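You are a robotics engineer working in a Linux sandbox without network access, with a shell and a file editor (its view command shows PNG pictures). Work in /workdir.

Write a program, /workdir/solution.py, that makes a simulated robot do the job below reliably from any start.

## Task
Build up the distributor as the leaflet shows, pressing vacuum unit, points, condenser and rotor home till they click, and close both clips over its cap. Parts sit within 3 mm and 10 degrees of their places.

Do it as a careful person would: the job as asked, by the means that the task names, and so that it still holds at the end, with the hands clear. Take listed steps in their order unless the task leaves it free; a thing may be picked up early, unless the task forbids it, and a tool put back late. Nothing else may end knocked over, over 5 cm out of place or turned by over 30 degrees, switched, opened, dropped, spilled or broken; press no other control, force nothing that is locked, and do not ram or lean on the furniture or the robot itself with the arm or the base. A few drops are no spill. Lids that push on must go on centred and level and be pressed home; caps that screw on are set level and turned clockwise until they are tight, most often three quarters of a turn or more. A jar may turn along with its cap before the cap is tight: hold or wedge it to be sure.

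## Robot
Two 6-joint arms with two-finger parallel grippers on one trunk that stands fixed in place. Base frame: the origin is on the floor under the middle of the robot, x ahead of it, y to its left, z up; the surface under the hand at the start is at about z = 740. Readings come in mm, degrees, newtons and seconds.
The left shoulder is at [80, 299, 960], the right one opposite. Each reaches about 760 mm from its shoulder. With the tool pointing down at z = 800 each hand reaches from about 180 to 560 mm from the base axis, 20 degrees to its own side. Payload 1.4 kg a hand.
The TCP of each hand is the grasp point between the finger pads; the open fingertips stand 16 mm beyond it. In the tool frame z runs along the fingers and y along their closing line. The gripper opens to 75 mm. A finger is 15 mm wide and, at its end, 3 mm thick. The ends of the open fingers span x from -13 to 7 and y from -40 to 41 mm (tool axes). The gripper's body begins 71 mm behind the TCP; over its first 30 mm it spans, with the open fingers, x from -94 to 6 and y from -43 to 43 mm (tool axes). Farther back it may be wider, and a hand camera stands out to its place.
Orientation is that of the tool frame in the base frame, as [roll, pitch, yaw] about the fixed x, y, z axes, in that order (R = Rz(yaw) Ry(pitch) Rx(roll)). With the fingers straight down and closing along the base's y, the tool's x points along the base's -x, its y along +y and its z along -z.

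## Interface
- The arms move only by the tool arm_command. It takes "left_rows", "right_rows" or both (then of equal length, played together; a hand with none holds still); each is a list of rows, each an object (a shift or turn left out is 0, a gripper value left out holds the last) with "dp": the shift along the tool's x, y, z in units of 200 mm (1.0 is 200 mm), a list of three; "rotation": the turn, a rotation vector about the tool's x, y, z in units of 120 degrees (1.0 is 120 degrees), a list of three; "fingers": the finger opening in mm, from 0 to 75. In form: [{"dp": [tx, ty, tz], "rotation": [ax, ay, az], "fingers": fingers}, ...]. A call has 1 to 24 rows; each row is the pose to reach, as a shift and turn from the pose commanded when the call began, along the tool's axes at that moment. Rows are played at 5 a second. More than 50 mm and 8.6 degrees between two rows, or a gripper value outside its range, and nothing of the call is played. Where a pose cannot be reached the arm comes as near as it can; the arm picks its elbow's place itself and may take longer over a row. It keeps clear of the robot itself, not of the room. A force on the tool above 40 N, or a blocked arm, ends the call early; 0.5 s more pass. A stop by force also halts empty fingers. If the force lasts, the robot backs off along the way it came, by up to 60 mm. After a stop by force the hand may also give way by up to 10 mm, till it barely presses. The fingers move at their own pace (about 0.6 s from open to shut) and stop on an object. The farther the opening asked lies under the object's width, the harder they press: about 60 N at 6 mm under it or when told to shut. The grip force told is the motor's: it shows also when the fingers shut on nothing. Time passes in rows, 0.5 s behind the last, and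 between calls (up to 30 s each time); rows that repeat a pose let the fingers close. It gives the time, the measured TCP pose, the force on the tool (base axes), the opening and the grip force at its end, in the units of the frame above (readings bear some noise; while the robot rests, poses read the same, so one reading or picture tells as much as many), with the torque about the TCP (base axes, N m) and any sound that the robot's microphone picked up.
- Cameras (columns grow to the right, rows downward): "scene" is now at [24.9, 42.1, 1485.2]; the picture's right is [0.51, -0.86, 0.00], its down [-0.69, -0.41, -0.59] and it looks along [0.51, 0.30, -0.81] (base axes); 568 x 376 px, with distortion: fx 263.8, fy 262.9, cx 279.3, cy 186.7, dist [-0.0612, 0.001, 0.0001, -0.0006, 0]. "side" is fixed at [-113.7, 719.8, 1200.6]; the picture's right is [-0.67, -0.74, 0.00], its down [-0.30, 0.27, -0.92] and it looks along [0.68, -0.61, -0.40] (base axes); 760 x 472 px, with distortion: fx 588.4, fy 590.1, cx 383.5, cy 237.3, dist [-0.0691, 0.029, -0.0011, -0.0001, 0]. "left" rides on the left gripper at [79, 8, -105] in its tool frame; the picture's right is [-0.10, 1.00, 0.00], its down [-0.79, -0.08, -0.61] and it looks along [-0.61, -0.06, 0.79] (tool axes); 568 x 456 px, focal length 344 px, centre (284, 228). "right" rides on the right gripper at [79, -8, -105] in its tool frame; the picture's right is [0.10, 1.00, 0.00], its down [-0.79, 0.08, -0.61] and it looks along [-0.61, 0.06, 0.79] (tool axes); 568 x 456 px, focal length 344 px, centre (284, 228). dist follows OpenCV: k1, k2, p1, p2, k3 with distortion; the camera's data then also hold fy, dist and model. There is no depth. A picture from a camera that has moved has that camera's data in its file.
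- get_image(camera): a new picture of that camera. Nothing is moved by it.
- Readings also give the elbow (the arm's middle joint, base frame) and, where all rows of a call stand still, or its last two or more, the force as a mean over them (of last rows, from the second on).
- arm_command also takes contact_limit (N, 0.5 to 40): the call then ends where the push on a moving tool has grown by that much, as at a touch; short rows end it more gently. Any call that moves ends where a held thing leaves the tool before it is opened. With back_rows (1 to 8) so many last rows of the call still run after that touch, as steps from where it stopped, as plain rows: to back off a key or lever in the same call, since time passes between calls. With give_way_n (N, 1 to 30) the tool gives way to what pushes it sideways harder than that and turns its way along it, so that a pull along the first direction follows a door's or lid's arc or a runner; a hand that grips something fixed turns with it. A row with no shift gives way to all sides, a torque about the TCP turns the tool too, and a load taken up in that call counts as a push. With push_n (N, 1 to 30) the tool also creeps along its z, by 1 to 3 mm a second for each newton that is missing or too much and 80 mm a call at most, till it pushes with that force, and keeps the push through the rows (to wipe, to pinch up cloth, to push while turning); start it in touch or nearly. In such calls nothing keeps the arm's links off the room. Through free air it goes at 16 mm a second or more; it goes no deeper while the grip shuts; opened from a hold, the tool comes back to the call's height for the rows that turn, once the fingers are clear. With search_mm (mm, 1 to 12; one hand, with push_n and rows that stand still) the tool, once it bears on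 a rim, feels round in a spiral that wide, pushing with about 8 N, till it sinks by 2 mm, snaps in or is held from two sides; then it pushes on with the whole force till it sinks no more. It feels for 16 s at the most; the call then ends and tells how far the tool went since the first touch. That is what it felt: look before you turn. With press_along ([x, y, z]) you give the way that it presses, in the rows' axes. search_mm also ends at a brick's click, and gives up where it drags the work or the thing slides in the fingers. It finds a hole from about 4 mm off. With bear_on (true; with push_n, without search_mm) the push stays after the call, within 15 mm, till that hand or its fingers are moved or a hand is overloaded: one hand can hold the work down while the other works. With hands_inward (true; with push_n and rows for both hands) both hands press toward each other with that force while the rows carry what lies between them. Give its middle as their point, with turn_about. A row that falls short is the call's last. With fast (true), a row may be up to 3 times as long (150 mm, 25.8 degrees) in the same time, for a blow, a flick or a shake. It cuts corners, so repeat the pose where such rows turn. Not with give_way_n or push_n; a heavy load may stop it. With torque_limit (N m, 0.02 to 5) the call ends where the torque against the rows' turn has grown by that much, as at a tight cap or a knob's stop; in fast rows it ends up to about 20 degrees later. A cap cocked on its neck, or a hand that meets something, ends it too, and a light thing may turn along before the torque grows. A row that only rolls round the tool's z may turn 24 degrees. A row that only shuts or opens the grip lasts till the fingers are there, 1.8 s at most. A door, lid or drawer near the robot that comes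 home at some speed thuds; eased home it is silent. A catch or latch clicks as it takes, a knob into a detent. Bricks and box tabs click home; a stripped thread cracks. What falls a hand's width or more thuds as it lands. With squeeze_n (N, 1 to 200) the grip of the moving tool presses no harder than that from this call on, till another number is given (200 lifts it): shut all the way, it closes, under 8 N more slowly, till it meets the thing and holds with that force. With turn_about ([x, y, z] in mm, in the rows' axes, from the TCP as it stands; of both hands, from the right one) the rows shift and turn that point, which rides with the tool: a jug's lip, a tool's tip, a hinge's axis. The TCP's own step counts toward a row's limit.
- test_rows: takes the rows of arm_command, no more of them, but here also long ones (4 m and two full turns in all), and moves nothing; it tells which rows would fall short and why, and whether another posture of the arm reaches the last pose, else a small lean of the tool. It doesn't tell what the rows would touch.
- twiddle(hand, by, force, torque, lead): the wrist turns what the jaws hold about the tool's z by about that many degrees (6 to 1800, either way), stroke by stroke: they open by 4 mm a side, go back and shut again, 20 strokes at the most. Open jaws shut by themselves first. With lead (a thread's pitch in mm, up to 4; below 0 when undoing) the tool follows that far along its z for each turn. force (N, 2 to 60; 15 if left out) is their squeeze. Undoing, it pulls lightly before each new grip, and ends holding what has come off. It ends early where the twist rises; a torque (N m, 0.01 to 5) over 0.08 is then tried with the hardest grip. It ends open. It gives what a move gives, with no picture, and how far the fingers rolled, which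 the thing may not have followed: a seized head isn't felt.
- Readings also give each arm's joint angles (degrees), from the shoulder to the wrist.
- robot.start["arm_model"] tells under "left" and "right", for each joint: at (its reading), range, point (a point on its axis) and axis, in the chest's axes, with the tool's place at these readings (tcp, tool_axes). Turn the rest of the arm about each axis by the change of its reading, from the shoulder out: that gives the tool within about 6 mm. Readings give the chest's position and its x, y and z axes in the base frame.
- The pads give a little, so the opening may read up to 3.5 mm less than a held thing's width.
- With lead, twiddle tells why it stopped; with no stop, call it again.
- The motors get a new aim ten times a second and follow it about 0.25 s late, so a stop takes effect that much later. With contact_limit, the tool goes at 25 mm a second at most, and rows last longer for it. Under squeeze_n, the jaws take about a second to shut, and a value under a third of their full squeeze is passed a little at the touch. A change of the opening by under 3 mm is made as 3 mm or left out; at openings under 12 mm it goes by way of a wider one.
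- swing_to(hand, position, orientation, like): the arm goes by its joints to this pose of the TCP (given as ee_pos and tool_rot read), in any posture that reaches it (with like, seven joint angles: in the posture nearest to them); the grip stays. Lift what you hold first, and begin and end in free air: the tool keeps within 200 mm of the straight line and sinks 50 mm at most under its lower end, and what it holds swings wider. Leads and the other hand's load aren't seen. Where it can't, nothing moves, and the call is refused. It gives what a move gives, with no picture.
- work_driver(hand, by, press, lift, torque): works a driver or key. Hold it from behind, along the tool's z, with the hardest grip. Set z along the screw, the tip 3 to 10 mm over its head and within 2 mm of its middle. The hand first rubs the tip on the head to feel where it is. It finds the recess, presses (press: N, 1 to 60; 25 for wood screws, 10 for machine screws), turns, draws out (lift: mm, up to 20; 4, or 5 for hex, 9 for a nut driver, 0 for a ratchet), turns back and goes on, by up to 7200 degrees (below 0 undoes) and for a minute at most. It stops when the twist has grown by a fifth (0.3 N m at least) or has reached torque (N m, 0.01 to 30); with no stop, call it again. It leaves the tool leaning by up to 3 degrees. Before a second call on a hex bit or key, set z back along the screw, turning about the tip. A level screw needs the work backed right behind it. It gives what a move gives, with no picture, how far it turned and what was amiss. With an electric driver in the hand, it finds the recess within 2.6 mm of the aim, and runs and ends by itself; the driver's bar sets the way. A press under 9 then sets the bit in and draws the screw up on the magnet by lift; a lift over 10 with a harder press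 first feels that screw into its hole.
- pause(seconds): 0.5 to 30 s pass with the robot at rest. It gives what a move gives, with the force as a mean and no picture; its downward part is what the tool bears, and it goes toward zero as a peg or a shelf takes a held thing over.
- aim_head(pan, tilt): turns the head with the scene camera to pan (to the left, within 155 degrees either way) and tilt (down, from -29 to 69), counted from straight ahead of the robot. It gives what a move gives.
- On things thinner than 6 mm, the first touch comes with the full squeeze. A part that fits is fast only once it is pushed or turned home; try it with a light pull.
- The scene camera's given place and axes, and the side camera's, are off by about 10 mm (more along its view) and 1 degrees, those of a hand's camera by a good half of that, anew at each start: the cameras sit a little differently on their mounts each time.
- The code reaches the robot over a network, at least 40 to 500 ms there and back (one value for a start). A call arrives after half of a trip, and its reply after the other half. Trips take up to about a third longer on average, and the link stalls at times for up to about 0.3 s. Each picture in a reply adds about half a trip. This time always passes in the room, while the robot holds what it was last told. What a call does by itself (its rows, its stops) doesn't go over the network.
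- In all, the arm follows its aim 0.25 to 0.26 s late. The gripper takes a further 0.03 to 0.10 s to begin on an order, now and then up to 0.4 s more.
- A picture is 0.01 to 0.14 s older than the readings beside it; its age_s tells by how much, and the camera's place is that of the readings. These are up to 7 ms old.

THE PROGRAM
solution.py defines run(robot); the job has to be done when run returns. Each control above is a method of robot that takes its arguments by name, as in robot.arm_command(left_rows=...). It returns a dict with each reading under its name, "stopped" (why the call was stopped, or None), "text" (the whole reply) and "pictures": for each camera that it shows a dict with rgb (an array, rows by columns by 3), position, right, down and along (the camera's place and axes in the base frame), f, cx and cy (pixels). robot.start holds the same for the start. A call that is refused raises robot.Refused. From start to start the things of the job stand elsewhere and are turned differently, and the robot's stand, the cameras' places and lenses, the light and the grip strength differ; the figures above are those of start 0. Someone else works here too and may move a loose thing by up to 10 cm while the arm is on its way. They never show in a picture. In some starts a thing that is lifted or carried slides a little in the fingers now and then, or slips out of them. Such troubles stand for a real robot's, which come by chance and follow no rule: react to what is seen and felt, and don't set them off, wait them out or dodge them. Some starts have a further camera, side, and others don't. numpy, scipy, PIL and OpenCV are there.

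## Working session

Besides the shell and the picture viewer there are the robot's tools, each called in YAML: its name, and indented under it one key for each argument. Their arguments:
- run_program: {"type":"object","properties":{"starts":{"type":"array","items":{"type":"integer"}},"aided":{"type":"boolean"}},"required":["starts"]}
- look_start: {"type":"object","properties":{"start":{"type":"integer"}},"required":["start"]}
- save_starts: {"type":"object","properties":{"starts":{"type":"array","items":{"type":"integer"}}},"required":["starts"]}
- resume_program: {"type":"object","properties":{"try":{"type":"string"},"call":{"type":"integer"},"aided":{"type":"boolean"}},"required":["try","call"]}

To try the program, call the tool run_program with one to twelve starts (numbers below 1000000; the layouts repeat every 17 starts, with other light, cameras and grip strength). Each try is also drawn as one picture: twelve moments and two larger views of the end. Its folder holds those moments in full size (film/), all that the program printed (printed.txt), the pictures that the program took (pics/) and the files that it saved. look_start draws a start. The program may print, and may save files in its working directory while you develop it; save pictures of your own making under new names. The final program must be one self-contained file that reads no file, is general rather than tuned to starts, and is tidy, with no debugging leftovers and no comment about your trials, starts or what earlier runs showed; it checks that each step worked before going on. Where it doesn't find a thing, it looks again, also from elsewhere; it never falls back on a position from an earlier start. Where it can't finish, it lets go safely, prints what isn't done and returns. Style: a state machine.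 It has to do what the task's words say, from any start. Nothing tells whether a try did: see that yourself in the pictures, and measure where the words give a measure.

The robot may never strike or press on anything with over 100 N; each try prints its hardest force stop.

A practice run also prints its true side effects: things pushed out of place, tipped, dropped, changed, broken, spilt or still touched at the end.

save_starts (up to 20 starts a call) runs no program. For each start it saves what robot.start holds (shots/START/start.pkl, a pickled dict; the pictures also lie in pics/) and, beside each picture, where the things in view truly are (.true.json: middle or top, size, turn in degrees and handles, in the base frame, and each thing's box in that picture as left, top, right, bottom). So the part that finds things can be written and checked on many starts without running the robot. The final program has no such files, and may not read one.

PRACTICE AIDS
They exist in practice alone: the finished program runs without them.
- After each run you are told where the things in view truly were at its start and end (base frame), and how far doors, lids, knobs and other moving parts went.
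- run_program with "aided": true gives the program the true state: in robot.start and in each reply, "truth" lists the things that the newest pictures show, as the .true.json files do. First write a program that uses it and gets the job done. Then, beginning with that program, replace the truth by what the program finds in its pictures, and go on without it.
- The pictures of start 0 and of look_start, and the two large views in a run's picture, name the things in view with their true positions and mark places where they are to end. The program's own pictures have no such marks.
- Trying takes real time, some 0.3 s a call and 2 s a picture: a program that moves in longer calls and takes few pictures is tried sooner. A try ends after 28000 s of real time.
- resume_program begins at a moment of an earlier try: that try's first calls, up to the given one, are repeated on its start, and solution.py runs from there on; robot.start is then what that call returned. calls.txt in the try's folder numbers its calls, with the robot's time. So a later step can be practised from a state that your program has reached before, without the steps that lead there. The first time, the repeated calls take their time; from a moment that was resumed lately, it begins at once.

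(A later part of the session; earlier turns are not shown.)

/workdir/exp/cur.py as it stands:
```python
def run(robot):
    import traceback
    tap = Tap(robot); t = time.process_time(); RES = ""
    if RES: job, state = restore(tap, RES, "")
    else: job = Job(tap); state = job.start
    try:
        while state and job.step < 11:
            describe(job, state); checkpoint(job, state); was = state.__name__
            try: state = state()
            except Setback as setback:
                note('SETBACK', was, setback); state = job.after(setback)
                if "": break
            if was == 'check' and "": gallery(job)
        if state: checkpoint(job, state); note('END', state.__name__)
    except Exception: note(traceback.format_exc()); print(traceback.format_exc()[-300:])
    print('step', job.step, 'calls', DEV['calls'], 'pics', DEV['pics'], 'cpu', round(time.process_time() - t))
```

View /workdir/chk_b.png

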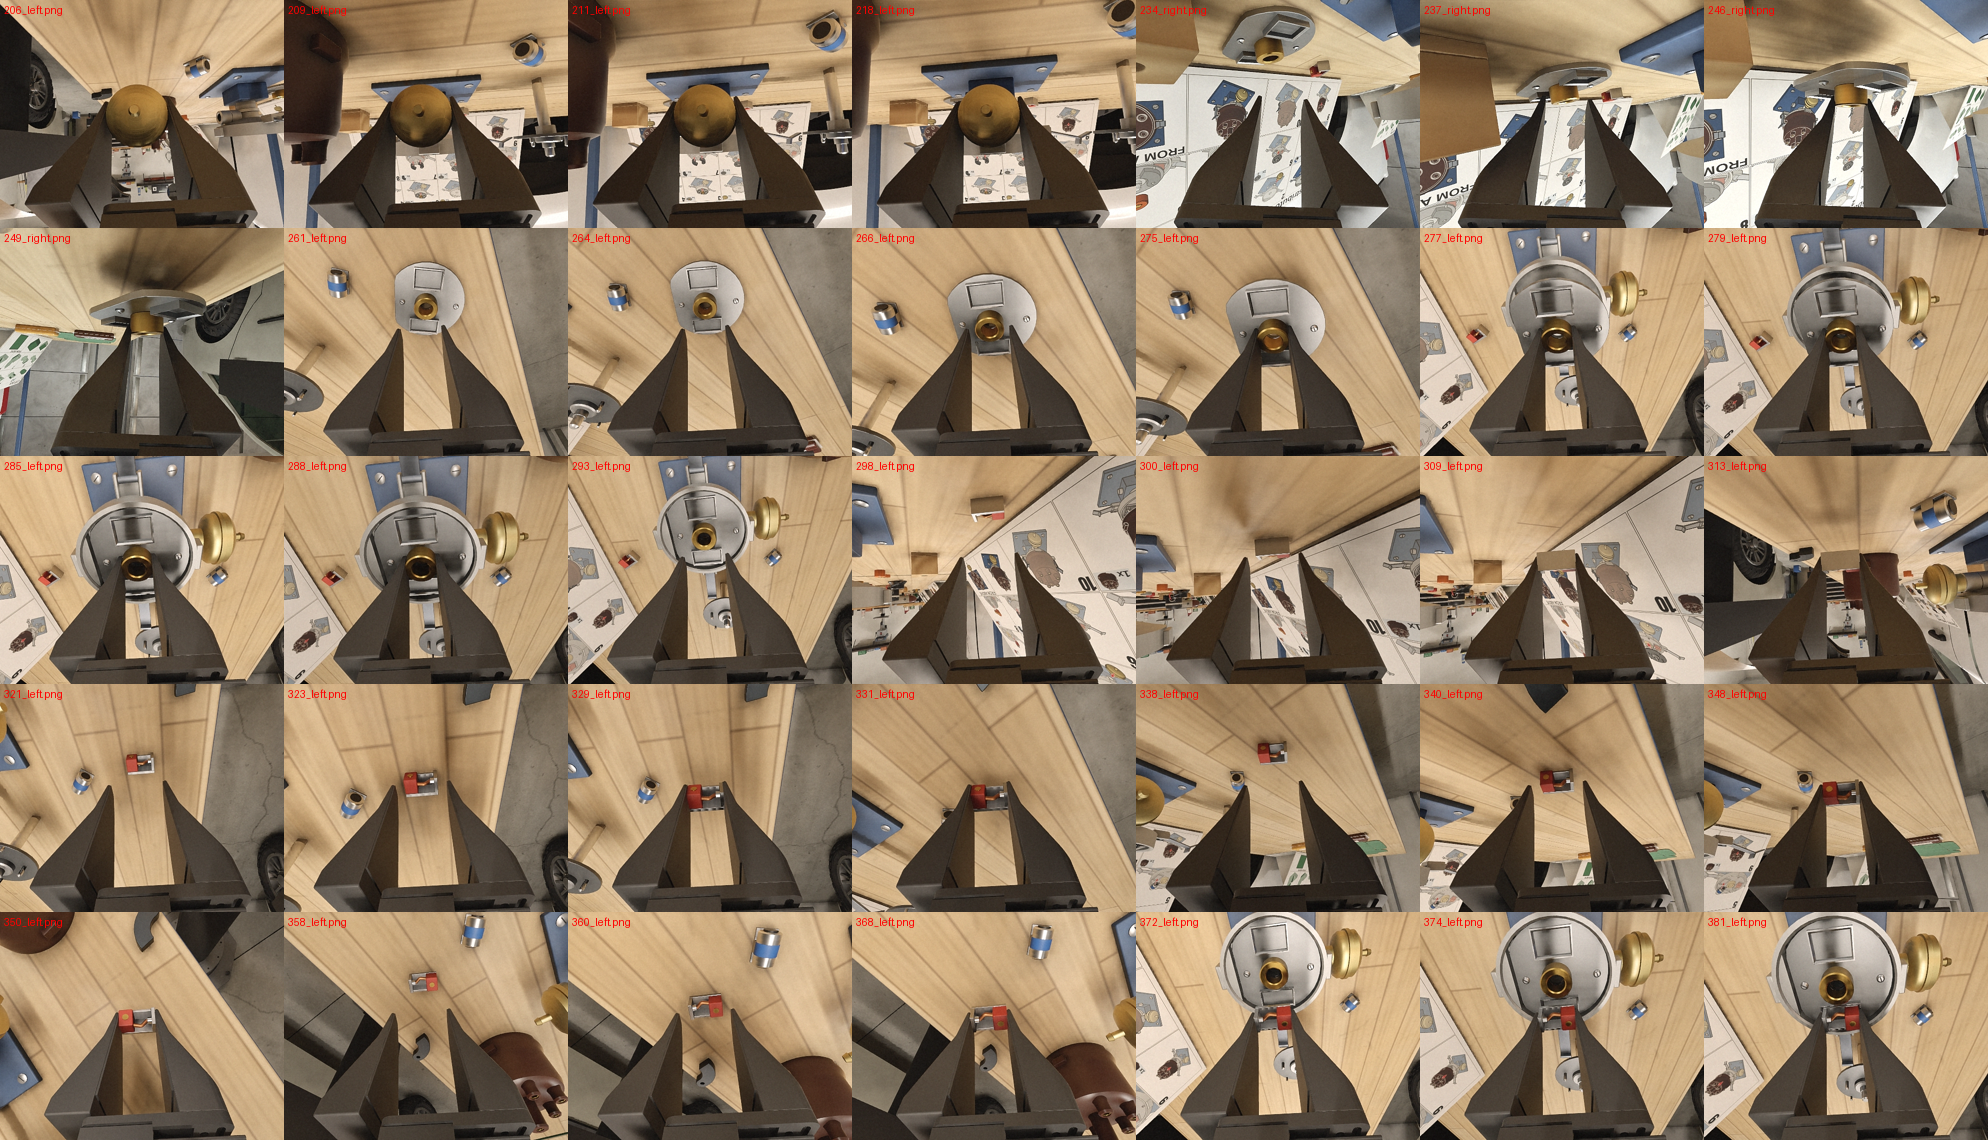

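```bash
cd /workdir && sed -n 783,1012p solution.py; cat mk.sh lg.sh st.sh
```

```text
class Link:
    """The line to the robot: keeps the newest readings and counts the clicks heard, less the pops."""

    def __init__(self, robot):
        self.robot, self.readings, self.clicks = robot, robot.start, 0

    def call(self, control, **arguments):
        try:
            self.readings = getattr(self.robot, control)(**arguments)
        except self.robot.Refused as refusal:
            raise Setback(f"{control} was refused: {refusal}") from None
        return self.listen(self.readings)

    def listen(self, reply):
        heard = str(reply.get("heard"))
        self.clicks += heard.count("snap") + heard.count("click") - heard.count("pop")
        return reply

    def picture(self, camera):
        return Picture(self.listen(self.robot.get_image(camera=camera))["pictures"][camera])


class Arm:
    """One arm. Joint angles are those that it reads; poses are the true ones, as far as known."""

    def __init__(self, link, name):
        self.link, self.name, self.side = link, name, 1 if name == "left" else -1
        self.foot = np.array([60, 300 * self.side, TABLE])
        self.errors = ERRORS_MEAN.copy()
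        self.mount = nominal_mount(self.side)
        self.lead, self.drift, self.slack = np.array([FRICTION, -FRICTION]), np.zeros(6), np.zeros(6)
        self.aim, self.aim_known = self.joints, False
        self.load, self.tweak, self.barred = None, np.eye(4), []

    def reading(self, key):
        return self.link.readings[f"{self.name}_{key}"]

    @property
    def joints(self):
        turn = Rotation.from_euler("xyz", self.reading("tool_rot"), degrees=True).as_matrix()
        joints = np.delete(self.reading("joint angles"), 2)
        frames = link_frames(self.side, joints)
        slopes = joint_slopes(self.side, frames, frames[6])
        miss = step_between(frames[6], pose(turn, self.reading("ee_pos")))
        trust = slopes.T * [0.2, 0.2, 0.2, 1, 1, 1]
        return joints + np.linalg.solve(trust @ slopes + np.eye(6), trust @ miss) + self.slack

    @property
    def opening(self):
        return self.reading("opening")

    @property
    def tool(self):
        return self.tool_at(self.joints) @ self.tweak

    def true_frames(self, joints):
        frames = link_frames(self.side, joints + self.errors[3:9] + self.errors[9:15] * levers(self.side, joints))
        frames[:, :3, 3] += self.errors[:3]
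        frames[6] = frames[6] @ step_pose(self.errors[15:])
        return frames

    def tool_at(self, joints):
        return self.true_frames(joints)[6]

    def camera_slopes(self, joints):
        """The camera's pose, and the step that it takes for each of the arm's errors."""
        frames = self.true_frames(joints)
        camera = frames[6] @ self.mount
        slopes = joint_slopes(self.side, frames, camera)
        return camera, np.hstack([np.vstack([camera[:3, :3].T, np.zeros((3, 3))]), slopes,
                                  slopes * levers(self.side, joints), adjoint(inv(self.mount))])

    def joints_for(self, tool):
        """The joint angles that truly put the tool there, or None."""
        bare = shift(*-self.errors[:3]) @ tool @ inv(step_pose(self.errors[15:]))
        joints = nominal_joints(self.side, bare)
        if joints is None:
            return None
        joints -= self.errors[3:9]
        return joints - self.errors[9:15] * levers(self.side, joints)

    def reach(self, tool):
        joints = self.joints_for(tool @ inv(self.tweak))
        if joint_room(joints) < 0:
            raise Setback(f"the {self.name} arm cannot reach a pose")
        return joints

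    def strain(self, force, point, joints=None):
        """How far the joints must be aimed beyond their places to press with a force at a point."""
        slopes = joint_slopes(self.side, self.true_frames(self.joints if joints is None else joints), pose(at=point))
        return slopes[:3].T @ force / (1000 * DEG * STIFFNESS)

    def burden(self):
        """The strain that carries the load."""
        if self.load is None:
            return np.zeros(6)
        return self.strain(self.load.kind.weight * UP, carry(self.tool, self.load.middle))

    def play(self, aims, fingers=None, **options):
        """Aims the joints at these angles in turn, five a second."""
        steps, last, self.drift = [], self.aim, np.zeros(6)
        for aim in aims:
            aim = np.clip(aim, JOINT_LOW - [0, 0, 4, 0, 0, 0], JOINT_HIGH)
            way = step_between(link_frames(self.side, last)[6], link_frames(self.side, aim)[6])
            count = math.ceil(max(norm(way[:3]) / 44, norm(way[3:]) / 8, 0.5))
            steps += list(np.linspace(last, aim, count + 1)[1:])
            last = aim
        self.take_up_slack(steps)
        for first in range(0, len(steps), 24):
            start = link_frames(self.side, self.aim)[6]
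            ways = [step_between(start, link_frames(self.side, aim)[6]) for aim in steps[first:first + 24]]
            rows = [{"dp": (way[:3] / 200).tolist(), "rotation": (way[3:] / 120).tolist()} for way in ways]
            if fingers is not None:
                rows[0]["fingers"] = float(fingers)
            reply = self.link.call("arm_command", **{f"{self.name}_rows": rows}, **options)
            self.aim = steps[first + len(rows) - 1]
            if reply["stopped"] or "out of reach" in reply["text"]:
                self.aim, self.aim_known = self.joints, False
                self.barred += [self.aim] * ("would meet" in reply["text"])
                raise Setback(f"the {self.name} arm was stopped: {reply['stopped'] or 'out of reach'}")

    def take_up_slack(self, aims):
        """Follows the backlash of the first joint, the one that no weight holds to one side."""
        link, drag = self.joints[0], FRICTION[0] - BACKLASH
        motor = link - self.slack[0]
        for aim in aims:
            motor = np.clip(motor, aim[0] - drag, aim[0] + drag)
            link = np.clip(link, motor - BACKLASH, motor + BACKLASH)
        self.slack[0] = link - motor

    def swing(self, joints):
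        """Goes to these joint angles through free air, which also makes the aim known."""
        tool = link_frames(self.side, joints)[6]
        angles = Rotation.from_matrix(tool[:3, :3]).as_euler("xyz", degrees=True)
        self.take_up_slack([joints])
        reply = self.link.call("swing_to", hand=self.name, position=tool[:3, 3].tolist(),
                               orientation=angles.tolist(), like=np.insert(joints, 2, 0).tolist())
        self.aim_known = not reply["stopped"]
        self.aim = joints if self.aim_known else self.joints

    def set_fingers(self, opening, **options):
        self.play([self.aim] * 4, fingers=min(max(opening, 0), 75), **options)

    def line(self, goal, pace):
        """Joint angles along a straight line to a tool pose, at so many millimetres a row."""
        start = self.tool
        way = step_between(start, goal)
        count = math.ceil(max(norm(way[:3]), 3 * norm(way[3:]), 0.01) / pace)
        return [self.reach(blend(start, goal, k / count)) for k in range(1, count + 1)]

    def follow(self, path, load=0, free=True):
        """Goes along joint angles, aiming each joint ahead by as much as friction holds it back."""
        start, strain = self.joints, self.burden() + load
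        lag = self.aim - start - self.burden()
        leads = np.where(self.drift == [[1], [-1]], lag, self.lead)
        lead, ways, place, aims = np.clip(lag, leads[1], leads[0]), np.zeros(6), start, []
        for index, joints in enumerate(path):
            ahead = path[min(index + 3, len(path) - 1)] - place
            ways = np.where(np.abs(ahead) > 0.06, np.sign(ahead), ways)
            lead = np.select([ways > 0, ways < 0], leads, lead)
            if not aims:
                rows = math.ceil(np.abs(start + lead + strain - self.aim).max() / 0.4)
                aims += list(np.linspace(self.aim, start + lead + strain, min(rows, 6) + 1)[1:])
            aims.append(joints + lead + strain)
            place = joints
        self.play(aims)
        if free:
            lag = self.aim - self.joints - strain
            self.drift = ways * (ways * (self.joints - start) > 0.1) * (np.abs(lag) < FRICTION + 1)
            self.lead += 0.2 * (self.drift == [[1], [-1]]) * (lag - self.lead)

    def bear(self, stages, point):
        """Eases the aim from stage to stage, each of them joint angles and a force to press with at a point."""
        aims = [self.aim]
        for joints, force in stages:
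            strain = self.strain(force, point)
            aim = joints + strain + np.clip(2 * strain, self.lead[1], self.lead[0]) + self.burden()
            aims += list(np.linspace(aims[-1], aim, min(math.ceil(np.abs(aim - aims[-1]).max() / 0.8), 6) + 2)[1:])
        self.play(aims[1:])

    def go(self, corners):
        """Goes briskly from one set of joint angles to the next, and slows down toward the last."""
        path, self.drift = [self.joints], np.zeros(6)
        for corner in corners:
            way = step_between(self.tool_at(path[-1]), self.tool_at(corner))
            count = math.ceil(max(norm(way[:3]) / 28, norm(way[3:]) / 6.5, np.abs(corner - path[-1]).max() / 6) - 0.02)
            path += list(np.linspace(path[-1], corner, count + 1)[1:])
        if len(path) > 1:
            path[-1:] = [path[-2] + share * (path[-1] - path[-2]) for share in (0.6, 0.85, 1)]
            try:
                self.follow(path[1:], free=False)
            except Setback as setback:
                if "force" in str(setback) or "blocked" in str(setback):
                    ahead = path[np.abs(np.array(path) - self.joints).max(axis=1).argmin():]
                    self.barred.append(ahead[:3][-1])
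                raise

    def glide(self, goal, pace=1.5, free=True):
        """Goes straight to a pose. Free means that nothing ought to touch the hand on its way."""
        self.follow(self.line(goal, pace), free=free)
        if free and self.miss(goal) > 15:
            raise Setback(f"the {self.name} hand is held up")

    def miss(self, goal):
        return norm(carry(self.tool - goal, (0, 0, 10)))

    def settle(self, goal, tolerance):
        """Glides to a pose, and again while the readings show the fingertips too far from it."""
        for _ in range(4):
            self.glide(goal)
            if self.miss(goal) < tolerance:
                break


# ----------------------------------------------------------------------------------------------
# The map: where things are and how the arms err, adjusted to everything seen so far
# ----------------------------------------------------------------------------------------------

VIEW_NOISE = np.array([0.35, 0.35, 0.35, 0.1, 0.1, 0.1])
FIT_NOISE = np.array([0.1, 0.1, 0.1, 0.15, 0.15, 0.15])
MOUNT_SPREAD = np.array([5, 5, 5, 0.6, 0.6, 0.6])
SLIP_SPREAD = np.array([4, 0.7, 4, 4, 12, 6])
SNUG_SPREAD = np.array([0.4, 0.4, 0.2, 0.25, 0.25, 2.5])
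ASKEW_SPREAD = np.array([2, 2, 3, 3, 3, 6])
CLIP_SPREAD = np.array([0.4, 0.4, 0.4, 2, 0.5, 0.5])
LEDGES = (8, 80, 108)
GRID_PACE = 3.0
GRID = np.stack(np.meshgrid(np.arange(150, 850, GRID_PACE), np.arange(-720, 720, GRID_PACE), [TABLE]), axis=-1)[:, :, 0]
#!/bin/bash
# usage: mk.sh UNTIL_STEP [RUN CALL]
cd /workdir; cat > exp/cur.py <<Q
def run(robot):
    import traceback
    tap = Tap(robot); t = time.process_time(); RES = "$2"
    if RES: job, state = restore(tap, RES, "$3")
    else: job = Job(tap); state = job.start
    try:
        while state and job.step < $1:
            describe(job, state); checkpoint(job, state); was = state.__name__
            try: state = state()
            except Setback as setback:
                note('SETBACK', was, setback); state = job.after(setback)
                if "$STOP": break
            if was == 'check' and "$GALLERY": gallery(job)
        if state: checkpoint(job, state); note('END', state.__name__)
    except Exception: note(traceback.format_exc()); print(traceback.format_exc()[-300:])
    print('step', job.step, 'calls', DEV['calls'], 'pics', DEV['pics'], 'cpu', round(time.process_time() - t))
Q
./build.sh src/z_dev.py $EXTRA exp/cur.py
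#!/bin/bash
# lg.sh RUN [pattern to drop]
F=/workdir/runs/$1/log.txt; [ -f $F ] || F=$(ls /workdir/runs/$1*/log.txt | head -1)
grep -v "${2:-saw . housing}" $F | sed -e 's/  */ /g' -e 's/\[ /[/g' -e 's/ noise.*//' -e 's/ t[0-9]* p/ p/' | cut -c1-190
#!/bin/bash
# st.sh RUN... : one line per pick
for r in "$@"; do for d in /workdir/runs/${r}*; do echo "== $(basename $d)"; grep -h "STATE\|SETBACK\|TEXT\|Trace" $d/log.txt | awk '{c=$1; sub(/\[/,"",c); $1=$2=$3=""; $0=$0; if ($1=="STATE" && $2=="approach") { n=($3=="vacuum")?1:0; printf "\n%s %s %s %s:", c, $3,substr($(4+n),1,1),$(6+n)} else if ($1=="TEXT") { if ($2!="None") printf "STOP "; if ($0 ~ /snap|click/) printf "* "; if ($0 ~ /pop/) printf "POP "; if ($0 ~ /thud/) printf "THUD ";} else if ($1=="SETBACK") {$1=$2=""; printf "<%s:%s> ", c, $0} else if ($2 !~ /^(grip|convey|choose|release|check|line_up|recover)$/) printf "%s ", $2}'; echo; done; done
```

```bash
cd /workdir && sed -n 2112,2318p solution.py; sed -n 1468,1518p solution.py
```

```text
                ahead = SEATS[self.step:turn]
                then = [thing for thing in self.others(part) if thing.kind not in [seat.kind for seat in ahead]]
                then += [Thing(seat.kind, self.base_frame(seat) @ seat.frames[0]) for seat in ahead]
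                later = min(self.planner(part, then).picks().values(), default=math.inf)
                if later < 3.5:
                    self.unhemmed.append(part)
                    continue
                planner = self.planner(part, self.others(part))
                picks = planner.picks()
                if not picks and not self.unblock([part]):
                    return planner.shove()
                if min(picks.values(), default=math.inf) < later - 1.5:
                    return planner.relay(picks, self.free_spots(part))
        return None

    def unblock(self, parts):
        """The move of a loose part that is in the way of these."""
        def nearness(thing):
            return min(norm(thing.middle - other.middle) for other in parts + [self.housing]) - thing.kind.mesh.radius

        near = sorted((thing for thing in self.loose if thing not in parts), key=nearness)
        count = next((count for count in range(1, len(near) + 1) if self.best_move(parts, near[:count])), 0)
        for blocker in reversed(near[:count]):
            planner = self.planner(blocker, self.others(blocker))
            move = planner.relay(planner.picks(), self.free_spots(blocker))
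            if move:
                return move
        return None

    # ---- states: finding and choosing

    def start(self):
        self.survey()
        return self.choose

    def choose(self):
        """Plans the next move."""
        self.tries, self.presses = self.tries + 1, list(PRESSES)
        if self.tries > PATIENCE:
            return self.give_up
        if self.step == len(SEATS):
            return self.close_clip if self.open_clips else self.review
        due = [part for part in self.loose if part.kind is self.seat.kind]
        if not due:
            return self.seek
        if self.seat.kind is CAP and due[0] is not self.oriented:
            return self.orient
        self.move = (self.rescue() or self.best_move(due) or self.unblock(due)
                     or self.planner(due[0], self.others(due[0])).shove())
        if self.move is None:
            self.last_place = due[0].middle
            self.world.things.remove(due[0])
            raise Setback(f"no way was found to seat the {self.seat.kind.name}")
        self.part = self.move.part
        return self.approach

    def seek(self):
        """Searches the bench for the part that is due, first round where it was last."""
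        kind, region = self.seat.kind, self.bench(240 + 12 * self.tries)
        near = 0 if self.last_place is None else np.linalg.norm((GRID - self.last_place)[..., :2], axis=2)
        for view in self.sweep(region * (1 + 30 * np.exp(-(near / 110) ** 2)), 14):
            self.study(view, [kind], region, anyhow=True)
            if any(part.kind is kind for part in self.loose):
                return self.choose
        return self.seek_aloft

    def seek_aloft(self):
        """Searches the housing, and what is built on it, for the part that is due."""
        kind = self.seat.kind
        for distance in (200, 250) * 3:
            view = self.look_at(carry(self.housing.frame, (0, 0, 70)), distance + kind.mesh.radius)
            if view:
                self.world.track(view, self.housing)
                fit = best_of(self.world.perched(view, kind))
                if fit:
                    self.world.add(view, kind, fit)
                    return self.choose
        self.tries += 6
        raise Setback(f"the {kind.name} was not found")

    def orient(self):
        """Looks at the cap from the side, as only its lugs tell how it is turned."""
        cap = self.world.find(CAP)[0]
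        for distance in (260, 300, 260, 340):
            view = self.look_at(cap.middle, distance)
            if view:
                self.last_place, cap = cap.middle, self.world.find_again(view, cap)
                if cap is None:
                    raise Setback("the cap is no longer where it was")
                self.oriented = self.world.orient(view, cap)
                if self.oriented:
                    return self.choose
        self.oriented = cap
        return self.choose

    # ---- states: taking a part

    def grasp_pose(self, height):
        return withdrawn(self.part.frame @ self.move.grasp.tool, height)

    def approach(self):
        """Hovers over the part and makes sure that it still lies as planned."""
        arm, old = self.move.arm, self.part
        self.travel(arm, raised(arm, self.grasp_pose(DRAW_BACK), HOVER - DRAW_BACK), self.move.grasp.opening)
        view, planned = self.look(arm), carry(old.frame, old.kind.mesh.points)
        if norm(old.middle - self.housing.middle) < 170:
            self.track_assembly(view)
        self.last_place, self.part = old.middle, self.world.find_again(view, old)
        if self.part is None:
            raise Setback(f"the {old.kind.name} is no longer where it was")
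        moved = np.linalg.norm(carry(self.part.frame, old.kind.mesh.points) - planned, axis=1).max()
        if moved > 7 or min(joint_room(arm.joints_for(self.grasp_pose(height))) for height in (0, 18)) < 1:
            return self.choose
        return self.shove if self.move.shoved else self.grip

    def shove(self):
        """Shoves a part that the fingers cannot get round to a better place."""
        arm, part, goal = self.move.arm, self.part, self.move.goal
        self.way_out = self.grasp_pose(25)
        arm.glide(self.grasp_pose(12), 4)
        arm.settle(self.grasp_pose(0), 1.5)
        arm.glide(goal @ self.move.grasp.tool, 2, free=False)
        self.world.things.remove(part)
        self.leave(goal, resting_doubt(part.kind, goal, 10, 20))
        return self.choose

    def grip(self):
        """Goes down round the part, closes the fingers and lifts it, unless it is in its seat already."""
        arm, part = self.move.arm, self.part
        self.way_out = self.grasp_pose(25)
        arm.glide(self.grasp_pose(18), 4)
        view = self.look(arm)
        if not (self.world.track(view, part) or self.world.hides(view, part)):
            raise Setback(f"the {part.kind.name} is not between the fingers")
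        arm.glide(self.grasp_pose(5), 2.5)
        arm.settle(self.grasp_pose(0), 0.9)
        if arm.miss(self.grasp_pose(0)) > 6:
            raise Setback(f"the fingers do not get round the {part.kind.name}")
        lying = inv(arm.tool) @ part.frame
        self.close_on(lying, self.world.doubt(view, part))
        self.world.things.remove(part)
        if not (self.move.final and self.docked):
            sunk = part.kind is SHAFT and part.frame[2, 2] > 0.95
            arm.glide(shift(0, 0, 48 if sunk else 12) @ arm.tool, 2.5, free=False)
            self.rise(arm, 30)
        self.way_out = None
        turned = [arm.load.frame @ pose(rz(turn)) for turn in (-15, 15) if part.kind in TURN_IN_GRIP]
        if not self.world.track_load(self.look(arm), lying, *turned):
            raise Setback(f"the {part.kind.name} is not seen in the fingers")
        return self.convey

    def close_on(self, lying, doubt):
        """Shuts the fingers on the part, which lies at this frame in the tool's axes and is squared by them."""
        arm, grasp, kind = self.move.arm, self.move.grasp, self.part.kind
        arm.set_fingers(0)
        if not grasp.width - 3.5 < arm.opening < grasp.width + (2.8 if grasp.firm else 4):
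            raise Setback(f"the fingers did not close on the {kind.name} as they should")
        middle, across = carry(lying, grasp.middle), lying[:3, :3] @ grasp.square[:3, 1]
        squaring = rotmat(unit(np.cross(across, (0, 1, 0))) * angle_between(across, (0, 1, 0)))
        held = pose(squaring, middle * [1, 0, 1]) @ shift(*-middle) @ lying
        arm.load = Thing(kind, held, doubt + doubt_about(held, middle * [1, 0, 1], GRIP_SPREAD))
        if kind in TURN_IN_GRIP:
            arm.load.doubt += doubt_about(np.eye(4), grasp.middle, [0, 0, 0, 0, 0, 6])

    def sight(self):
        """Measures the load, unless its seat hides too much of it, and what it is to go into."""
        view = self.look(self.move.arm)
        if not (self.world.track_load(view) or self.docked):
            raise Setback(f"the {self.part.kind.name} is not seen in the fingers")
        self.track_assembly(view)

    def convey(self):
        """Plans again with the grasp as it turned out."""
        arm, planned = self.move.arm, self.move
        slid = norm(carry(arm.load.frame - inv(planned.grasp.tool), planned.grasp.middle))
        grasp = Grasp(inv(arm.load.frame), planned.grasp.middle, planned.grasp.width, planned.grasp.play,
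                      firm=planned.grasp.firm and slid < 7)
        if planned.final and self.docked:
            planned.grasp = grasp
            return self.line_up
        planner, held = self.planner(self.part, self.world.things), {(arm, grasp): 0}
        move = planner.seatings(held, least_room=-0.8).get((arm, grasp)) if planned.final else None
        self.move = (move or planner.relay(held, self.free_spots(self.part))
                     or Move(0, self.part, arm, grasp, self.part.frame))
        return self.line_up if self.move.final else self.set_down

    def set_down(self):
        """Lays the part on the bench."""
        arm, kind, goal = self.move.arm, self.part.kind, self.move.goal
        self.travel(arm, raised(arm, goal @ inv(arm.load.frame), 25))
        self.world.track_load(self.look(arm))
        arm.glide(shift(0, 0, 4) @ goal @ inv(arm.load.frame), 3)
        arm.glide(shift(0, 0, -1) @ goal @ inv(arm.load.frame), free=False)
        arm.set_fingers(self.move.grasp.opening)
        self.leave(kind.lying_near(goal), resting_doubt(kind, goal, 6, 10))
        return self.choose

    def leave(self, frame, doubt):
        """Notes where the part was left and draws the fingers back from it."""
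        arm = self.move.arm
        self.part, arm.load, self.way_out = Thing(self.part.kind, frame, doubt), None, None
        self.world.things.append(self.part)
        arm.glide(shift(0, 0, 18) @ arm.tool if self.move.final else withdrawn(arm.tool, 22), 3, free=False)

    # ---- states: seating a part

    @property
    return gap


def raised(arm, tool, height):
    """Joint angles that hold the tool so much higher, drawn in as far as the arm's reach demands."""
    inward = unit((arm.foot - tool[:3, 3]) * [1, 1, 0])
    for drawn in np.arange(0, 2.01, 0.125) * height:
        joints = arm.joints_for(shift(*(height * UP + drawn * inward)) @ tool)
        if joint_room(joints) > 1:
            return joints
    return None


def withdrawn(tool, height):
    """The tool drawn back along its fingers, and from there upward."""
    return shift(0, 0, max(height - DRAW_BACK, 0)) @ tool @ shift(0, 0, -min(height, DRAW_BACK))


def descent(tool):
    return [withdrawn(tool, height) for height in (0, 11, DRAW_BACK, 38, HOVER)]


def route(things, arm, goal, floor=0, care=1.0):
    """Joint angles that lead clear of everything to the goal: aside if need be, up, across and down."""
    start, opening = arm.joints, arm.opening
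    ends = [(joints, arm.tool_at(joints), arm_gap(things, arm, joints, opening, floor)) for joints in (start, goal)]

    def clear(a, b):
        way = step_between(arm.tool_at(a), arm.tool_at(b))
        for joints in np.linspace(a, b, math.ceil(max(norm(way[:3]) / 15, np.abs(b - a).max() / 5)) + 1)[1:]:
            place = arm.tool_at(joints)[:3, 3]
            needed = min(24, *(min(gap - 2, 5) + 0.15 * max(norm((place - tool[:3, 3]) * [1, 1, 0.3]) - 12, 0)
                               for _, tool, gap in ends))
            if arm_gap(things, arm, joints, opening, floor) < min(needed, care * needed):
                return False
        return True

    cruise = 160 if norm((ends[0][1] - ends[1][1])[:2, 3]) > 60 else 0
    levels = TABLE + np.concatenate([np.arange(cruise, 361, 40), np.arange(cruise - 40, -1, -40)])
    for sidestep in [np.zeros(3)] + [45 * rz(course)[:, 0] for course in range(0, 360, 45)]:
        aside = arm.joints_for(shift(*sidestep) @ ends[0][1]) if sidestep.any() else start
        for level in levels if aside is start or joint_room(aside) > 1 and clear(start, aside) else []:
            corners = [joints if tool[2, 3] > level else raised(arm, arm.tool_at(joints), level - tool[2, 3])
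                       for joints, (_, tool, _) in zip((aside, goal), ends)]
            if all(corner is not None for corner in corners):
                path = [aside, *corners, goal]
                if clear(*corners) and clear(*path[:2]) and clear(*path[2:]):
                    return path[aside is start:]
    return None
```

```bash
cd /workdir && ./mk.sh 1 && wc -l solution.py && cat src/z_dev.py
```

```text
2790 solution.py


# ---------------------------------------------------------------- development only
import pickle, sys, os, time, collections
np.set_printoptions(precision=2, suppress=True, linewidth=200)
LOG = open('log.txt', 'w', buffering=1)
DEV = dict(calls=0, pics=0, truth={}, t=0.0)
def note(*a): print(f"[{DEV['calls']} t{DEV['t']:.0f} p{DEV['pics']}]", *[np.round(x, 2) if isinstance(x, (float, np.ndarray)) else x for x in a], file=LOG)
class Tap:
    def __init__(s, robot): s.r = robot; s.start = robot.start; s.Refused = robot.Refused; s.f = open('tape.pkl', 'wb'); pickle.dump(('start', {}, dict(robot.start)), s.f)
    def __getattr__(s, name):
        def f(**k):
            r = getattr(s.r, name)(**k); DEV['calls'] += 1; DEV['t'] = r.get('t', DEV['t']); DEV['pics'] += name == 'get_image'
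            pickle.dump((name, k, {a: b for a, b in r.items() if a != 'pictures' or name == 'get_image'}), s.f); s.f.flush()
            if 'truth' in r: DEV['truth'] = r['truth']
            if name == 'get_image': DEV['rgb'] = r['pictures'][k['camera']]['rgb']
            if name != 'get_image':
                extra = [l for l in r['text'].split('\n') if not l.startswith(('left', 'right', 't:', 'chest', 'head'))]
                if r['stopped'] or r.get('heard') or 'out of reach' in r['text']: note('TEXT', r['stopped'], r.get('heard'), [l for l in extra if 'reach' in l], [l for l in r['text'].split('\n') if 'out of reach' in l])
            return r
        return f
_pinit = Picture.__init__
def pinit(s, d): _pinit(s, d); s.raw = d['rgb']; s.no = DEV['pics']; s.call = DEV['calls']
Picture.__init__ = pinit
os.makedirs('fits', exist_ok=True); FITS = open('fits.pkl', 'wb')
def shot(fit, label, size=220):
    pic = fit.picture; u = pic.project(carry(fit.frame, fit.mesh.points)); c = (u.min(0) + u.max(0)) / 2; h = (u.max(0) - u.min(0)).max() / 2 * 1.3 + 8; z = size / (2 * h)
    M = np.array([[-z, 0, size / 2 + z * c[0]], [0, -z, size / 2 + z * c[1]]]); im = cv2.warpAffine(np.ascontiguousarray(pic.raw[:, :, ::-1]), M, (size, size), flags=cv2.INTER_CUBIC)
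    for p in fit.outline().pixels[::1 if z > 1.5 else 2]: cv2.circle(im, tuple(np.round((M @ [*p, 1]) * 8).astype(int)), 3, (0, 0, 255), -1, cv2.LINE_AA, 3)
    for k, t in enumerate((f'p{pic.no} {label}', f'{fit.support:.2f} {fit.colour:.2f} {fit.shown:.2f}')):
        cv2.putText(im, t, (2, 12 + 13 * k), 0, .42, (0, 0, 0), 3); cv2.putText(im, t, (2, 12 + 13 * k), 0, .42, (0, 255, 255), 1)
    nm = lambda m: next((k.name for k in KINDS.values() if k.mesh is m), None) or float(m.points[1, 1] * 2 - 4)
    pickle.dump(dict(pic=pic.no, call=pic.call, kind=nm(fit.mesh), frame=fit.frame, others=[(nm(m), f) for m, f in fit.others], label=label, support=fit.support, colour=fit.colour, shown=fit.shown), FITS); FITS.flush()
    DEV['n'] = DEV.get('n', 0) + 1; cv2.imwrite(f"fits/{DEV['n']:03d}_p{pic.no:03d}_{label.replace(' ', '_')}.png", im)
_record = World.record
def record(s, view, thing, fit):
    before = step_between(inv(view.camera) @ thing.frame, fit.frame); _record(s, view, thing, fit); shot(fit, thing.kind.name[:6])
    note('  saw', view.arm.name[0], thing.kind.name, f'{fit.support:.2f} {fit.colour:.2f} {fit.shown:.2f}', 'at', thing.middle, 'miss', before, 'noise', view.noise, view.arm.slack[0])
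World.record = record

def noted(s, view, fit):
    shot(fit, 'held'); L = view.arm.load; F = view.arm.mount @ fit.frame
    note('  held', L.kind.name, f'{fit.support:.2f} {fit.colour:.2f} {fit.shown:.2f}', 'vs prior', step_between(np.eye(4), F @ inv(L.prior)), 'open', view.arm.opening)
Arm.force = property(lambda s: np.array(s.link.readings.get(f"{s.name}_mean force", s.reading("wrist_force"))))
_pl = Fit.plausible.fget
def pl(s): DEV['fit'] = s; return _pl(s)
Fit.plausible = property(pl)
_tl = World.track_load
def track_load(s, view, *g):
    ok = _tl(s, view, *g); noted(s, view, DEV['fit']); return ok
World.track_load = track_load
def truth_of(kind):
    KN = {WEIGHT: 'advance weight', PLATE: 'breaker plate', POINTS: 'breaker points', CONDENSER: 'condenser', CAP: 'distributor cap', SHAFT: 'distributor shaft', ROTOR: 'rotor', VACUUM: 'vacuum unit', CLIP: 'spring clip'}
    T = DEV['truth']; T = T.get('things', []) if isinstance(T, dict) else T
    return [(t['centre'], t.get('yaw'), t.get('tilt')) for t in T if KN[kind] in t['name']]
def miss_of(s): a = s.move.arm; return s.base_frame(s.seat)[:3, :3].T @ (a.tool @ a.load.frame - s.goal)[:3, 3]
_sight = Job.sight
def sight(s):
    _sight(s); a = s.move.arm
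    note('  SIGHT miss', miss_of(s), 'rot', step_between(s.goal, a.tool @ a.load.frame)[3:].round(1), 'F', a.force, 'truth', truth_of(s.seat.kind))
Job.sight = sight
_bear = Arm.bear
def bear(s, stages, point):
    try: _bear(s, stages, point)
    finally: note('  push', round(norm(stages[0][1])), 'miss', (s.tool - s.tool_at(stages[0][0]) @ s.tweak)[:3, 3].round(1), 'F', s.force, 'clicks', s.link.clicks)
Arm.bear = bear
_wiggle = Job.wiggle
def wiggle(s, *a):
    b = miss_of(s); _wiggle(s, *a); note('  wiggle', b.round(1), '->', miss_of(s).round(1), 'F', s.move.arm.force)
Job.wiggle = wiggle
_glide = Arm.glide
def glide(s, goal, *a, **k):
    _glide(s, goal, *a, **k); note('    glide', (s.tool - goal)[:3, 3].round(1), 'lag', (s.aim - s.joints - s.burden()).round(1))
Arm.glide = glide
KINDS = {k.name: k for k in globals().values() if isinstance(k, Kind)}
def freeze(o, memo):
    import copy
    if id(o) in memo: return memo[id(o)]
    if isinstance(o, Kind): return ('@kind', o.name)
    if isinstance(o, (Tap, Picture, Mesh)): return None
    if isinstance(o, np.ndarray): return None if o.dtype == np.uint8 and o.size > 50000 else o
    if isinstance(o, collections.Counter): return ('@counter', dict(o))
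    if isinstance(o, list): r = memo[id(o)] = []; r += [freeze(x, memo) for x in o]; return r
    if isinstance(o, tuple): return tuple(freeze(x, memo) for x in o)
    if isinstance(o, dict): return ('@dict', [(freeze(k, memo), freeze(v, memo)) for k, v in o.items()])
    if globals().get(type(o).__name__) is type(o):
        r = memo[id(o)] = {'@class': type(o).__name__}; r.update({k: freeze(v, memo) for k, v in vars(o).items() if k not in ('readings', 'robot')}); return r
    return o
def thaw(o, memo):
    if id(o) in memo: return memo[id(o)]
    if isinstance(o, list): r = memo[id(o)] = []; r += [thaw(x, memo) for x in o]; return r
    if isinstance(o, tuple):
        if len(o) == 2 and isinstance(o[0], str) and o[0].startswith('@'):
            return KINDS[o[1]] if o[0] == '@kind' else collections.Counter(o[1]) if o[0] == '@counter' else {thaw(k, memo): thaw(v, memo) for k, v in o[1]}
        return tuple(thaw(x, memo) for x in o)
    if isinstance(o, dict):
        r = memo[id(o)] = object.__new__(globals()[o['@class']]); vars(r).update({k: thaw(v, memo) for k, v in o.items() if k != '@class'}); return r
    return o
os.makedirs('ck', exist_ok=True)
def checkpoint(job, state):
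    rd = {k: v for k, v in job.link.readings.items() if k != 'pictures'}
    pickle.dump((freeze(job, {}), state.__name__, {k: DEV[k] for k in ('calls', 'pics')}, rd), open(f"ck/{DEV['calls']}.pkl", 'wb'))
def restore(robot, run, call):
    import glob
    frozen, name, dev, rd = pickle.load(open((glob.glob(f'/workdir/runs/{run}/ck/{call}.pkl') or glob.glob(f'/workdir/runs/{run}*/ck/{call}.pkl'))[0], 'rb')); DEV.update(dev)
    job = thaw(frozen, {}); job.link.robot = robot; job.link.readings = rd; vars(job).setdefault('presses', list(PRESSES))
    for k, v in vars(Job(type('R', (), dict(start=rd)))).items(): vars(job).setdefault(k, v)
    for a in job.arms:
        for k, v in vars(Arm(job.link, a.name)).items(): vars(a).setdefault(k, v)
    if not job.clips:
        job.clips = dict(zip((1, -1), job.world.find(CLIP)))
        for c in job.clips.values(): c.doubt = np.diag(CLIP_SPREAD ** 2)
    if job.move: vars(job.move).setdefault('part', job.part); vars(job.move.grasp).setdefault('shifted', False); vars(job.move).setdefault('shoved', False)
    return job, getattr(job, {'approach': 'choose', 'close_clips': 'choose', 'finish': 'choose'}.get(name, name))
def describe(job, state):
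    m = job.move; txt = ''
    if state.__name__ in ('approach', 'line_up', 'set_down') and m:
        tl = lambda F: round(angle_between((F @ m.grasp.tool)[:3, 2], -UP) * -np.sign((F @ m.grasp.tool)[2, 0]))
        txt = f"{job.part.kind.name} {m.arm.name} tilt {tl(job.part.frame)}/{tl(m.goal)} w{m.grasp.width} cost {m.cost:.1f} final {m.final} firm {m.grasp.firm} shoved {m.shoved} from {job.part.middle} to {m.goal[:3, 3]}"
    note('STATE', state.__name__, txt)

def gallery(job, n=5):
    """extra close views of the assembly"""
    used = []
    def worth(arm, joints):
        cam = arm.tool_at(joints) @ arm.mount; d = unit(cam[:3, 3] - point)
        return min([angle_between(d, u) for u in used] + [50]) / 8
    for k in range(n):
        point = carry(job.housing.frame, (-25 if job.step == 1 else 0, 0, 65 if job.step < 3 else 90))
        v = job.look_at(point, 175 if k % 2 == 0 else 210, None, worth) or job.look_at(point, 240, None, worth)
        if v:
            used.append(unit(v.camera[:3, 3] - point))
            for t in [job.housing] + job.seated: job.world.track(v, t)

_track = World.track
def track(s, view, thing):
    ok = _track(s, view, thing)
    if not ok:
        fit = s.fit(view, thing)
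        if fit and fit.slide().shown >= 0.12: fit.settle(); note('  NOT SEEN', thing.kind.name, f'{fit.support:.2f} {fit.colour:.2f} {fit.shown:.2f}'); shot(fit, 'not')
    return ok
World.track = track

_ca = Crew.clip_angle
def clip_angle(s, view, side):
    a = _ca(s, view, side); note('  CLIP', side, a); return a
Crew.clip_angle = clip_angle
```

run_program:
  starts: [213]

```text
start 213: the program ran to its end; ended at 192 s after 63 calls; force stops 0; side effects: none; picture: runs/062_start213/film.png
truly, at the start (base frame, mm): breaker plate middle [618.0, 75.0, 749.0], turned -171.0 degrees; distributor shaft middle [496.0, 262.0, 787.0], turned 164.0 degrees; advance weight middle [290.0, 121.0, 744.0], turned -88.0 degrees; advance weight middle [338.0, -113.0, 744.0], turned -5.0 degrees; distributor cap middle [377.0, 27.0, 790.0], turned -80.0 degrees; vacuum unit middle [326.0, 190.0, 763.0], turned -101.0 degrees; breaker points middle [644.0, 190.0, 747.0], turned 119.0 degrees; condenser middle [412.0, 210.0, 748.0], turned 140.0 degrees; rotor middle [511.0, -217.0, 749.0], turned -53.0 degrees; left spring clip middle [513.0, 206.0, 812.0], turned to 75.0 degrees (shut 0.0, open 75.0); right spring clip middle [513.0, 44.0, 812.0], turned to 75.0 degrees (shut 0.0, open 75.0)
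truly, at the end (base frame, mm): breaker plate middle [618.0, 75.0, 749.0], turned -171.0 degrees; distributor shaft middle [496.0, 262.0, 787.0], turned 164.0 degrees; advance weight middle [290.0, 121.0, 744.0], turned -88.0 degrees; advance weight middle [338.0, -113.0, 744.0], turned -5.0 degrees; distributor cap middle [377.0, 27.0, 790.0], turned -80.0 degrees; vacuum unit middle [451.0, 125.0, 794.0], turned -90.0 degrees; breaker points middle [644.0, 190.0, 747.0], turned 119.0 degrees; condenser middle [412.0, 210.0, 748.0], turned 140.0 degrees; rotor middle [511.0, -217.0, 749.0], turned -53.0 degrees; left spring clip middle [513.0, 206.0, 812.0], turned to 75.0 degrees (shut 0.0, open 75.0); right spring clip middle [513.0, 44.0, 812.0], turned to 75.0 degrees (shut 0.0, open 75.0); brass thrust washer middle [398.0, -485.0, 744.0], turned -90.0 degrees; distributor leaflet middle [777.0, 125.0, 873.0], turned -90.0 degrees; zinc anode middle [398.0, -560.0, 747.0], turned -90.0 degrees; new propeller middle [523.0, -550.0, 757.0], turned -90.0 degrees
truly, parts that move: left spring clip turns from 0 (shut) to 75 (open) degrees: 75 at the start, 75 to 75 on the way, 75 at the end; right spring clip turns from 0 (shut) to 75 (open) degrees: 75 at the start, 75 to 75 on the way, 75 at the end; green gift box inner wall turns from 90 (shut) to 0 (open) degrees: -0 at the start, -0 to -0 on the way, -0 at the end; green gift box wall top turns from 90 (shut) to 0 (open) degrees: -0 at the start, -0 to -0 on the way, -0 at the end
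step 1 calls 63 pics 16 cpu 42
```

```bash
cd /workdir && cat > solution.py <<'E'
def run(robot):
    s = robot.start
    print({k: s[k] for k in ('t', 'stopped', 'left_ee_pos', 'left_tool_rot', 'left_wrist_force', 'left_opening', 'left_joint angles') if k in s}, s.get('heard'))
    for camera in ('left', 'scene', 'right'):
        robot.get_image(camera=camera)
E
grep -n "STATE\|push\|wiggle\|SIGHT\|TEXT" runs/062_start213/log.txt | cut -c1-200 | tail -20
```

```text
21:[30 t110 p10] STATE choose 
22:[30 t110 p10] STATE approach vacuum unit left tilt 16/18 w45.6 cost 6.2 final True firm True shoved False from [328.51 188.51 760.82] to [486.53 122.5  794.09]
24:[33 t122 p11] STATE grip 
31:[41 t137 p13] STATE convey 
32:[41 t137 p13] STATE line_up vacuum unit left tilt 18/18 w45.6 cost 2.5 final True firm True shoved False from [329.78 185.55 761.67] to [486.53 122.5  794.09]
35:[43 t141 p14]   SIGHT miss [-37.09   0.22   0.81] rot [-0.5 -0.   0.8] F [ 1.3  0.3 -0.3] truth []
39:[45 t144 p15]   SIGHT miss [-21.74  -0.05  -0.51] rot [ 0.  -0.2  0. ] F [-2.2  0.8 -0.5] truth []
40:[45 t144 p15] STATE insert 
47:[52 t161 p15]   wiggle [-8.9 -0.2 -0.4] -> [-1.1 -0.4  0.8] F [-2.6  1.1 -2.4]
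50:[53 t161 p16]   SIGHT miss [-1.26  0.05 -0.14] rot [-0.7 -0.7  0.5] F [-2.6  1.1 -2.4] truth []
52:[54 t164 p16] STATE press 
53:[55 t169 p16]   wiggle [-1.5  0.1 -0.8] -> [ 0.4  1.4 -0.4] F [-5.2  1.1 -1.4]
54:[56 t173 p16]   push 8 miss [0.8 1.6 0.3] F [-2.5 -0.4 -3.7] clicks 0
55:[57 t177 p16]   push 14 miss [0.8 1.8 0.4] F [-3.6  0.4 -4.2] clicks 0
56:[58 t180 p16]   push 19 miss [0.7 1.9 0.2] F [-3.4 -0.3 -2.8] clicks 0
57:[59 t184 p16] TEXT None snap [] []
58:[59 t184 p16]   push 24 miss [1.8 1.4 0. ] F [-2.7 -1.3 -2.1] clicks 1
59:[59 t184 p16] STATE release 
60:[60 t186 p16]   push 0 miss [-1.2  0.  -0.6] F [-0.9 -0.4 -1.1] clicks 1
62:[63 t192 p16] STATE check 
```

resume_program:
  try: "061_start213"
  call: 147
  aided: true

```text
start 213: the program ran to its end; ended at 402 s after 3 calls; force stops 1, the hardest at 52 N; side effects: distributor vacuum is still touched; picture: runs/063_start213/film.png
truly, at the start (base frame, mm): breaker plate middle [618.0, 75.0, 749.0], turned -171.0 degrees; distributor shaft middle [496.0, 262.0, 787.0], turned 164.0 degrees; advance weight middle [290.0, 121.0, 744.0], turned -88.0 degrees; advance weight middle [338.0, -113.0, 744.0], turned -5.0 degrees; distributor cap middle [377.0, 27.0, 790.0], turned -80.0 degrees; vacuum unit middle [326.0, 190.0, 763.0], turned -101.0 degrees; breaker points middle [644.0, 190.0, 747.0], turned 119.0 degrees; condenser middle [412.0, 210.0, 748.0], turned 140.0 degrees; rotor middle [511.0, -217.0, 749.0], turned -53.0 degrees; left spring clip middle [513.0, 206.0, 812.0], turned to 75.0 degrees (shut 0.0, open 75.0); right spring clip middle [513.0, 44.0, 812.0], turned to 75.0 degrees (shut 0.0, open 75.0)
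truly, at the end (base frame, mm): breaker plate middle [618.0, 75.0, 749.0], turned -171.0 degrees; distributor shaft middle [496.0, 262.0, 787.0], turned 164.0 degrees; advance weight middle [290.0, 121.0, 744.0], turned -88.0 degrees; advance weight middle [338.0, -113.0, 744.0], turned -5.0 degrees; distributor cap middle [377.0, 27.0, 790.0], turned -80.0 degrees; vacuum unit middle [448.0, 125.0, 796.0], turned -90.0 degrees; breaker points middle [644.0, 190.0, 747.0], turned 119.0 degrees; condenser middle [412.0, 210.0, 748.0], turned 140.0 degrees; rotor middle [511.0, -217.0, 749.0], turned -53.0 degrees; right spring clip middle [513.0, 44.0, 812.0], turned to 75.0 degrees (shut 0.0, open 75.0); left spring clip middle [513.0, 206.0, 812.0], turned to 75.0 degrees (shut 0.0, open 75.0); brass thrust washer middle [398.0, -485.0, 744.0], turned -90.0 degrees; distributor leaflet middle [777.0, 125.0, 873.0], turned -90.0 degrees; zinc anode middle [398.0, -560.0, 747.0], turned -90.0 degrees; new propeller middle [523.0, -550.0, 757.0], turned -90.0 degrees
truly, parts that move: left spring clip turns from 0 (shut) to 75 (open) degrees: 75 at the start, 75 to 75 on the way, 75 at the end; right spring clip turns from 0 (shut) to 75 (open) degrees: 75 at the start, 75 to 75 on the way, 75 at the end; green gift box inner wall turns from 90 (shut) to 0 (open) degrees: -0 at the start, -0 to -0 on the way, -0 at the end
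{'t': 400.9, 'stopped': 'stopped in row 11 (left hand): the force on the tool passed its limit at 52 N (the readings are from after the stop); the commanded pose is now the measured one', 'left_ee_pos': [444.3, 125.3, 797.5], 'left_tool_rot': [178.8, 19.9, 179.7], 'left_wrist_force': [-0.7, 0.8, 2.0], 'left_opening': 44.3, 'left_joint angles': [25.8, 35.8, 0.0, 100.2, 26.4, 99.5, 24.2]} None
```

resume_program:
  try: "061_start213"
  call: 144
  aided: true

```text
start 213: the program ran to its end; ended at 394 s after 3 calls; force stops 0; side effects: distributor vacuum is still touched; picture: runs/064_start213/film.png
truly, at the start (base frame, mm): breaker plate middle [618.0, 75.0, 749.0], turned -171.0 degrees; distributor shaft middle [496.0, 262.0, 787.0], turned 164.0 degrees; advance weight middle [290.0, 121.0, 744.0], turned -88.0 degrees; advance weight middle [338.0, -113.0, 744.0], turned -5.0 degrees; distributor cap middle [377.0, 27.0, 790.0], turned -80.0 degrees; vacuum unit middle [326.0, 190.0, 763.0], turned -101.0 degrees; breaker points middle [644.0, 190.0, 747.0], turned 119.0 degrees; condenser middle [412.0, 210.0, 748.0], turned 140.0 degrees; rotor middle [511.0, -217.0, 749.0], turned -53.0 degrees; left spring clip middle [513.0, 206.0, 812.0], turned to 75.0 degrees (shut 0.0, open 75.0); right spring clip middle [513.0, 44.0, 812.0], turned to 75.0 degrees (shut 0.0, open 75.0)
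truly, at the end (base frame, mm): breaker plate middle [618.0, 75.0, 749.0], turned -171.0 degrees; distributor shaft middle [496.0, 262.0, 787.0], turned 164.0 degrees; advance weight middle [290.0, 121.0, 744.0], turned -88.0 degrees; advance weight middle [338.0, -113.0, 744.0], turned -5.0 degrees; distributor cap middle [377.0, 27.0, 790.0], turned -80.0 degrees; vacuum unit middle [448.0, 125.0, 797.0], turned -90.0 degrees; breaker points middle [644.0, 190.0, 747.0], turned 119.0 degrees; condenser middle [412.0, 210.0, 748.0], turned 140.0 degrees; rotor middle [511.0, -217.0, 749.0], turned -53.0 degrees; left spring clip middle [513.0, 206.0, 812.0], turned to 75.0 degrees (shut 0.0, open 75.0); right spring clip middle [513.0, 44.0, 812.0], turned to 75.0 degrees (shut 0.0, open 75.0); brass thrust washer middle [398.0, -485.0, 744.0], turned -90.0 degrees; distributor leaflet middle [777.0, 125.0, 873.0], turned -90.0 degrees; zinc anode middle [398.0, -560.0, 747.0], turned -90.0 degrees; new propeller middle [523.0, -550.0, 757.0], turned -90.0 degrees
truly, parts that move: left spring clip turns from 0 (shut) to 75 (open) degrees: 75 at the start, 75 to 75 on the way, 75 at the end; right spring clip turns from 0 (shut) to 75 (open) degrees: 75 at the start, 75 to 75 on the way, 75 at the end; green gift box inner wall turns from 90 (shut) to 0 (open) degrees: -0 at the start, -0 to -0 on the way, -0 at the end
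{'t': 392.6, 'stopped': 'stopped in row 8 (left hand): the arm was blocked (hand on something outside); the commanded pose is now the measured one', 'left_ee_pos': [435.0, 129.8, 801.2], 'left_tool_rot': [-179.8, 13.8, 180.0], 'left_wrist_force': [-3.8, 2.1, 1.2], 'left_opening': 44.6, 'left_joint angles': [24.2, 37.1, 0.0, 96.5, 33.8, 95.4, 23.5]} None
```

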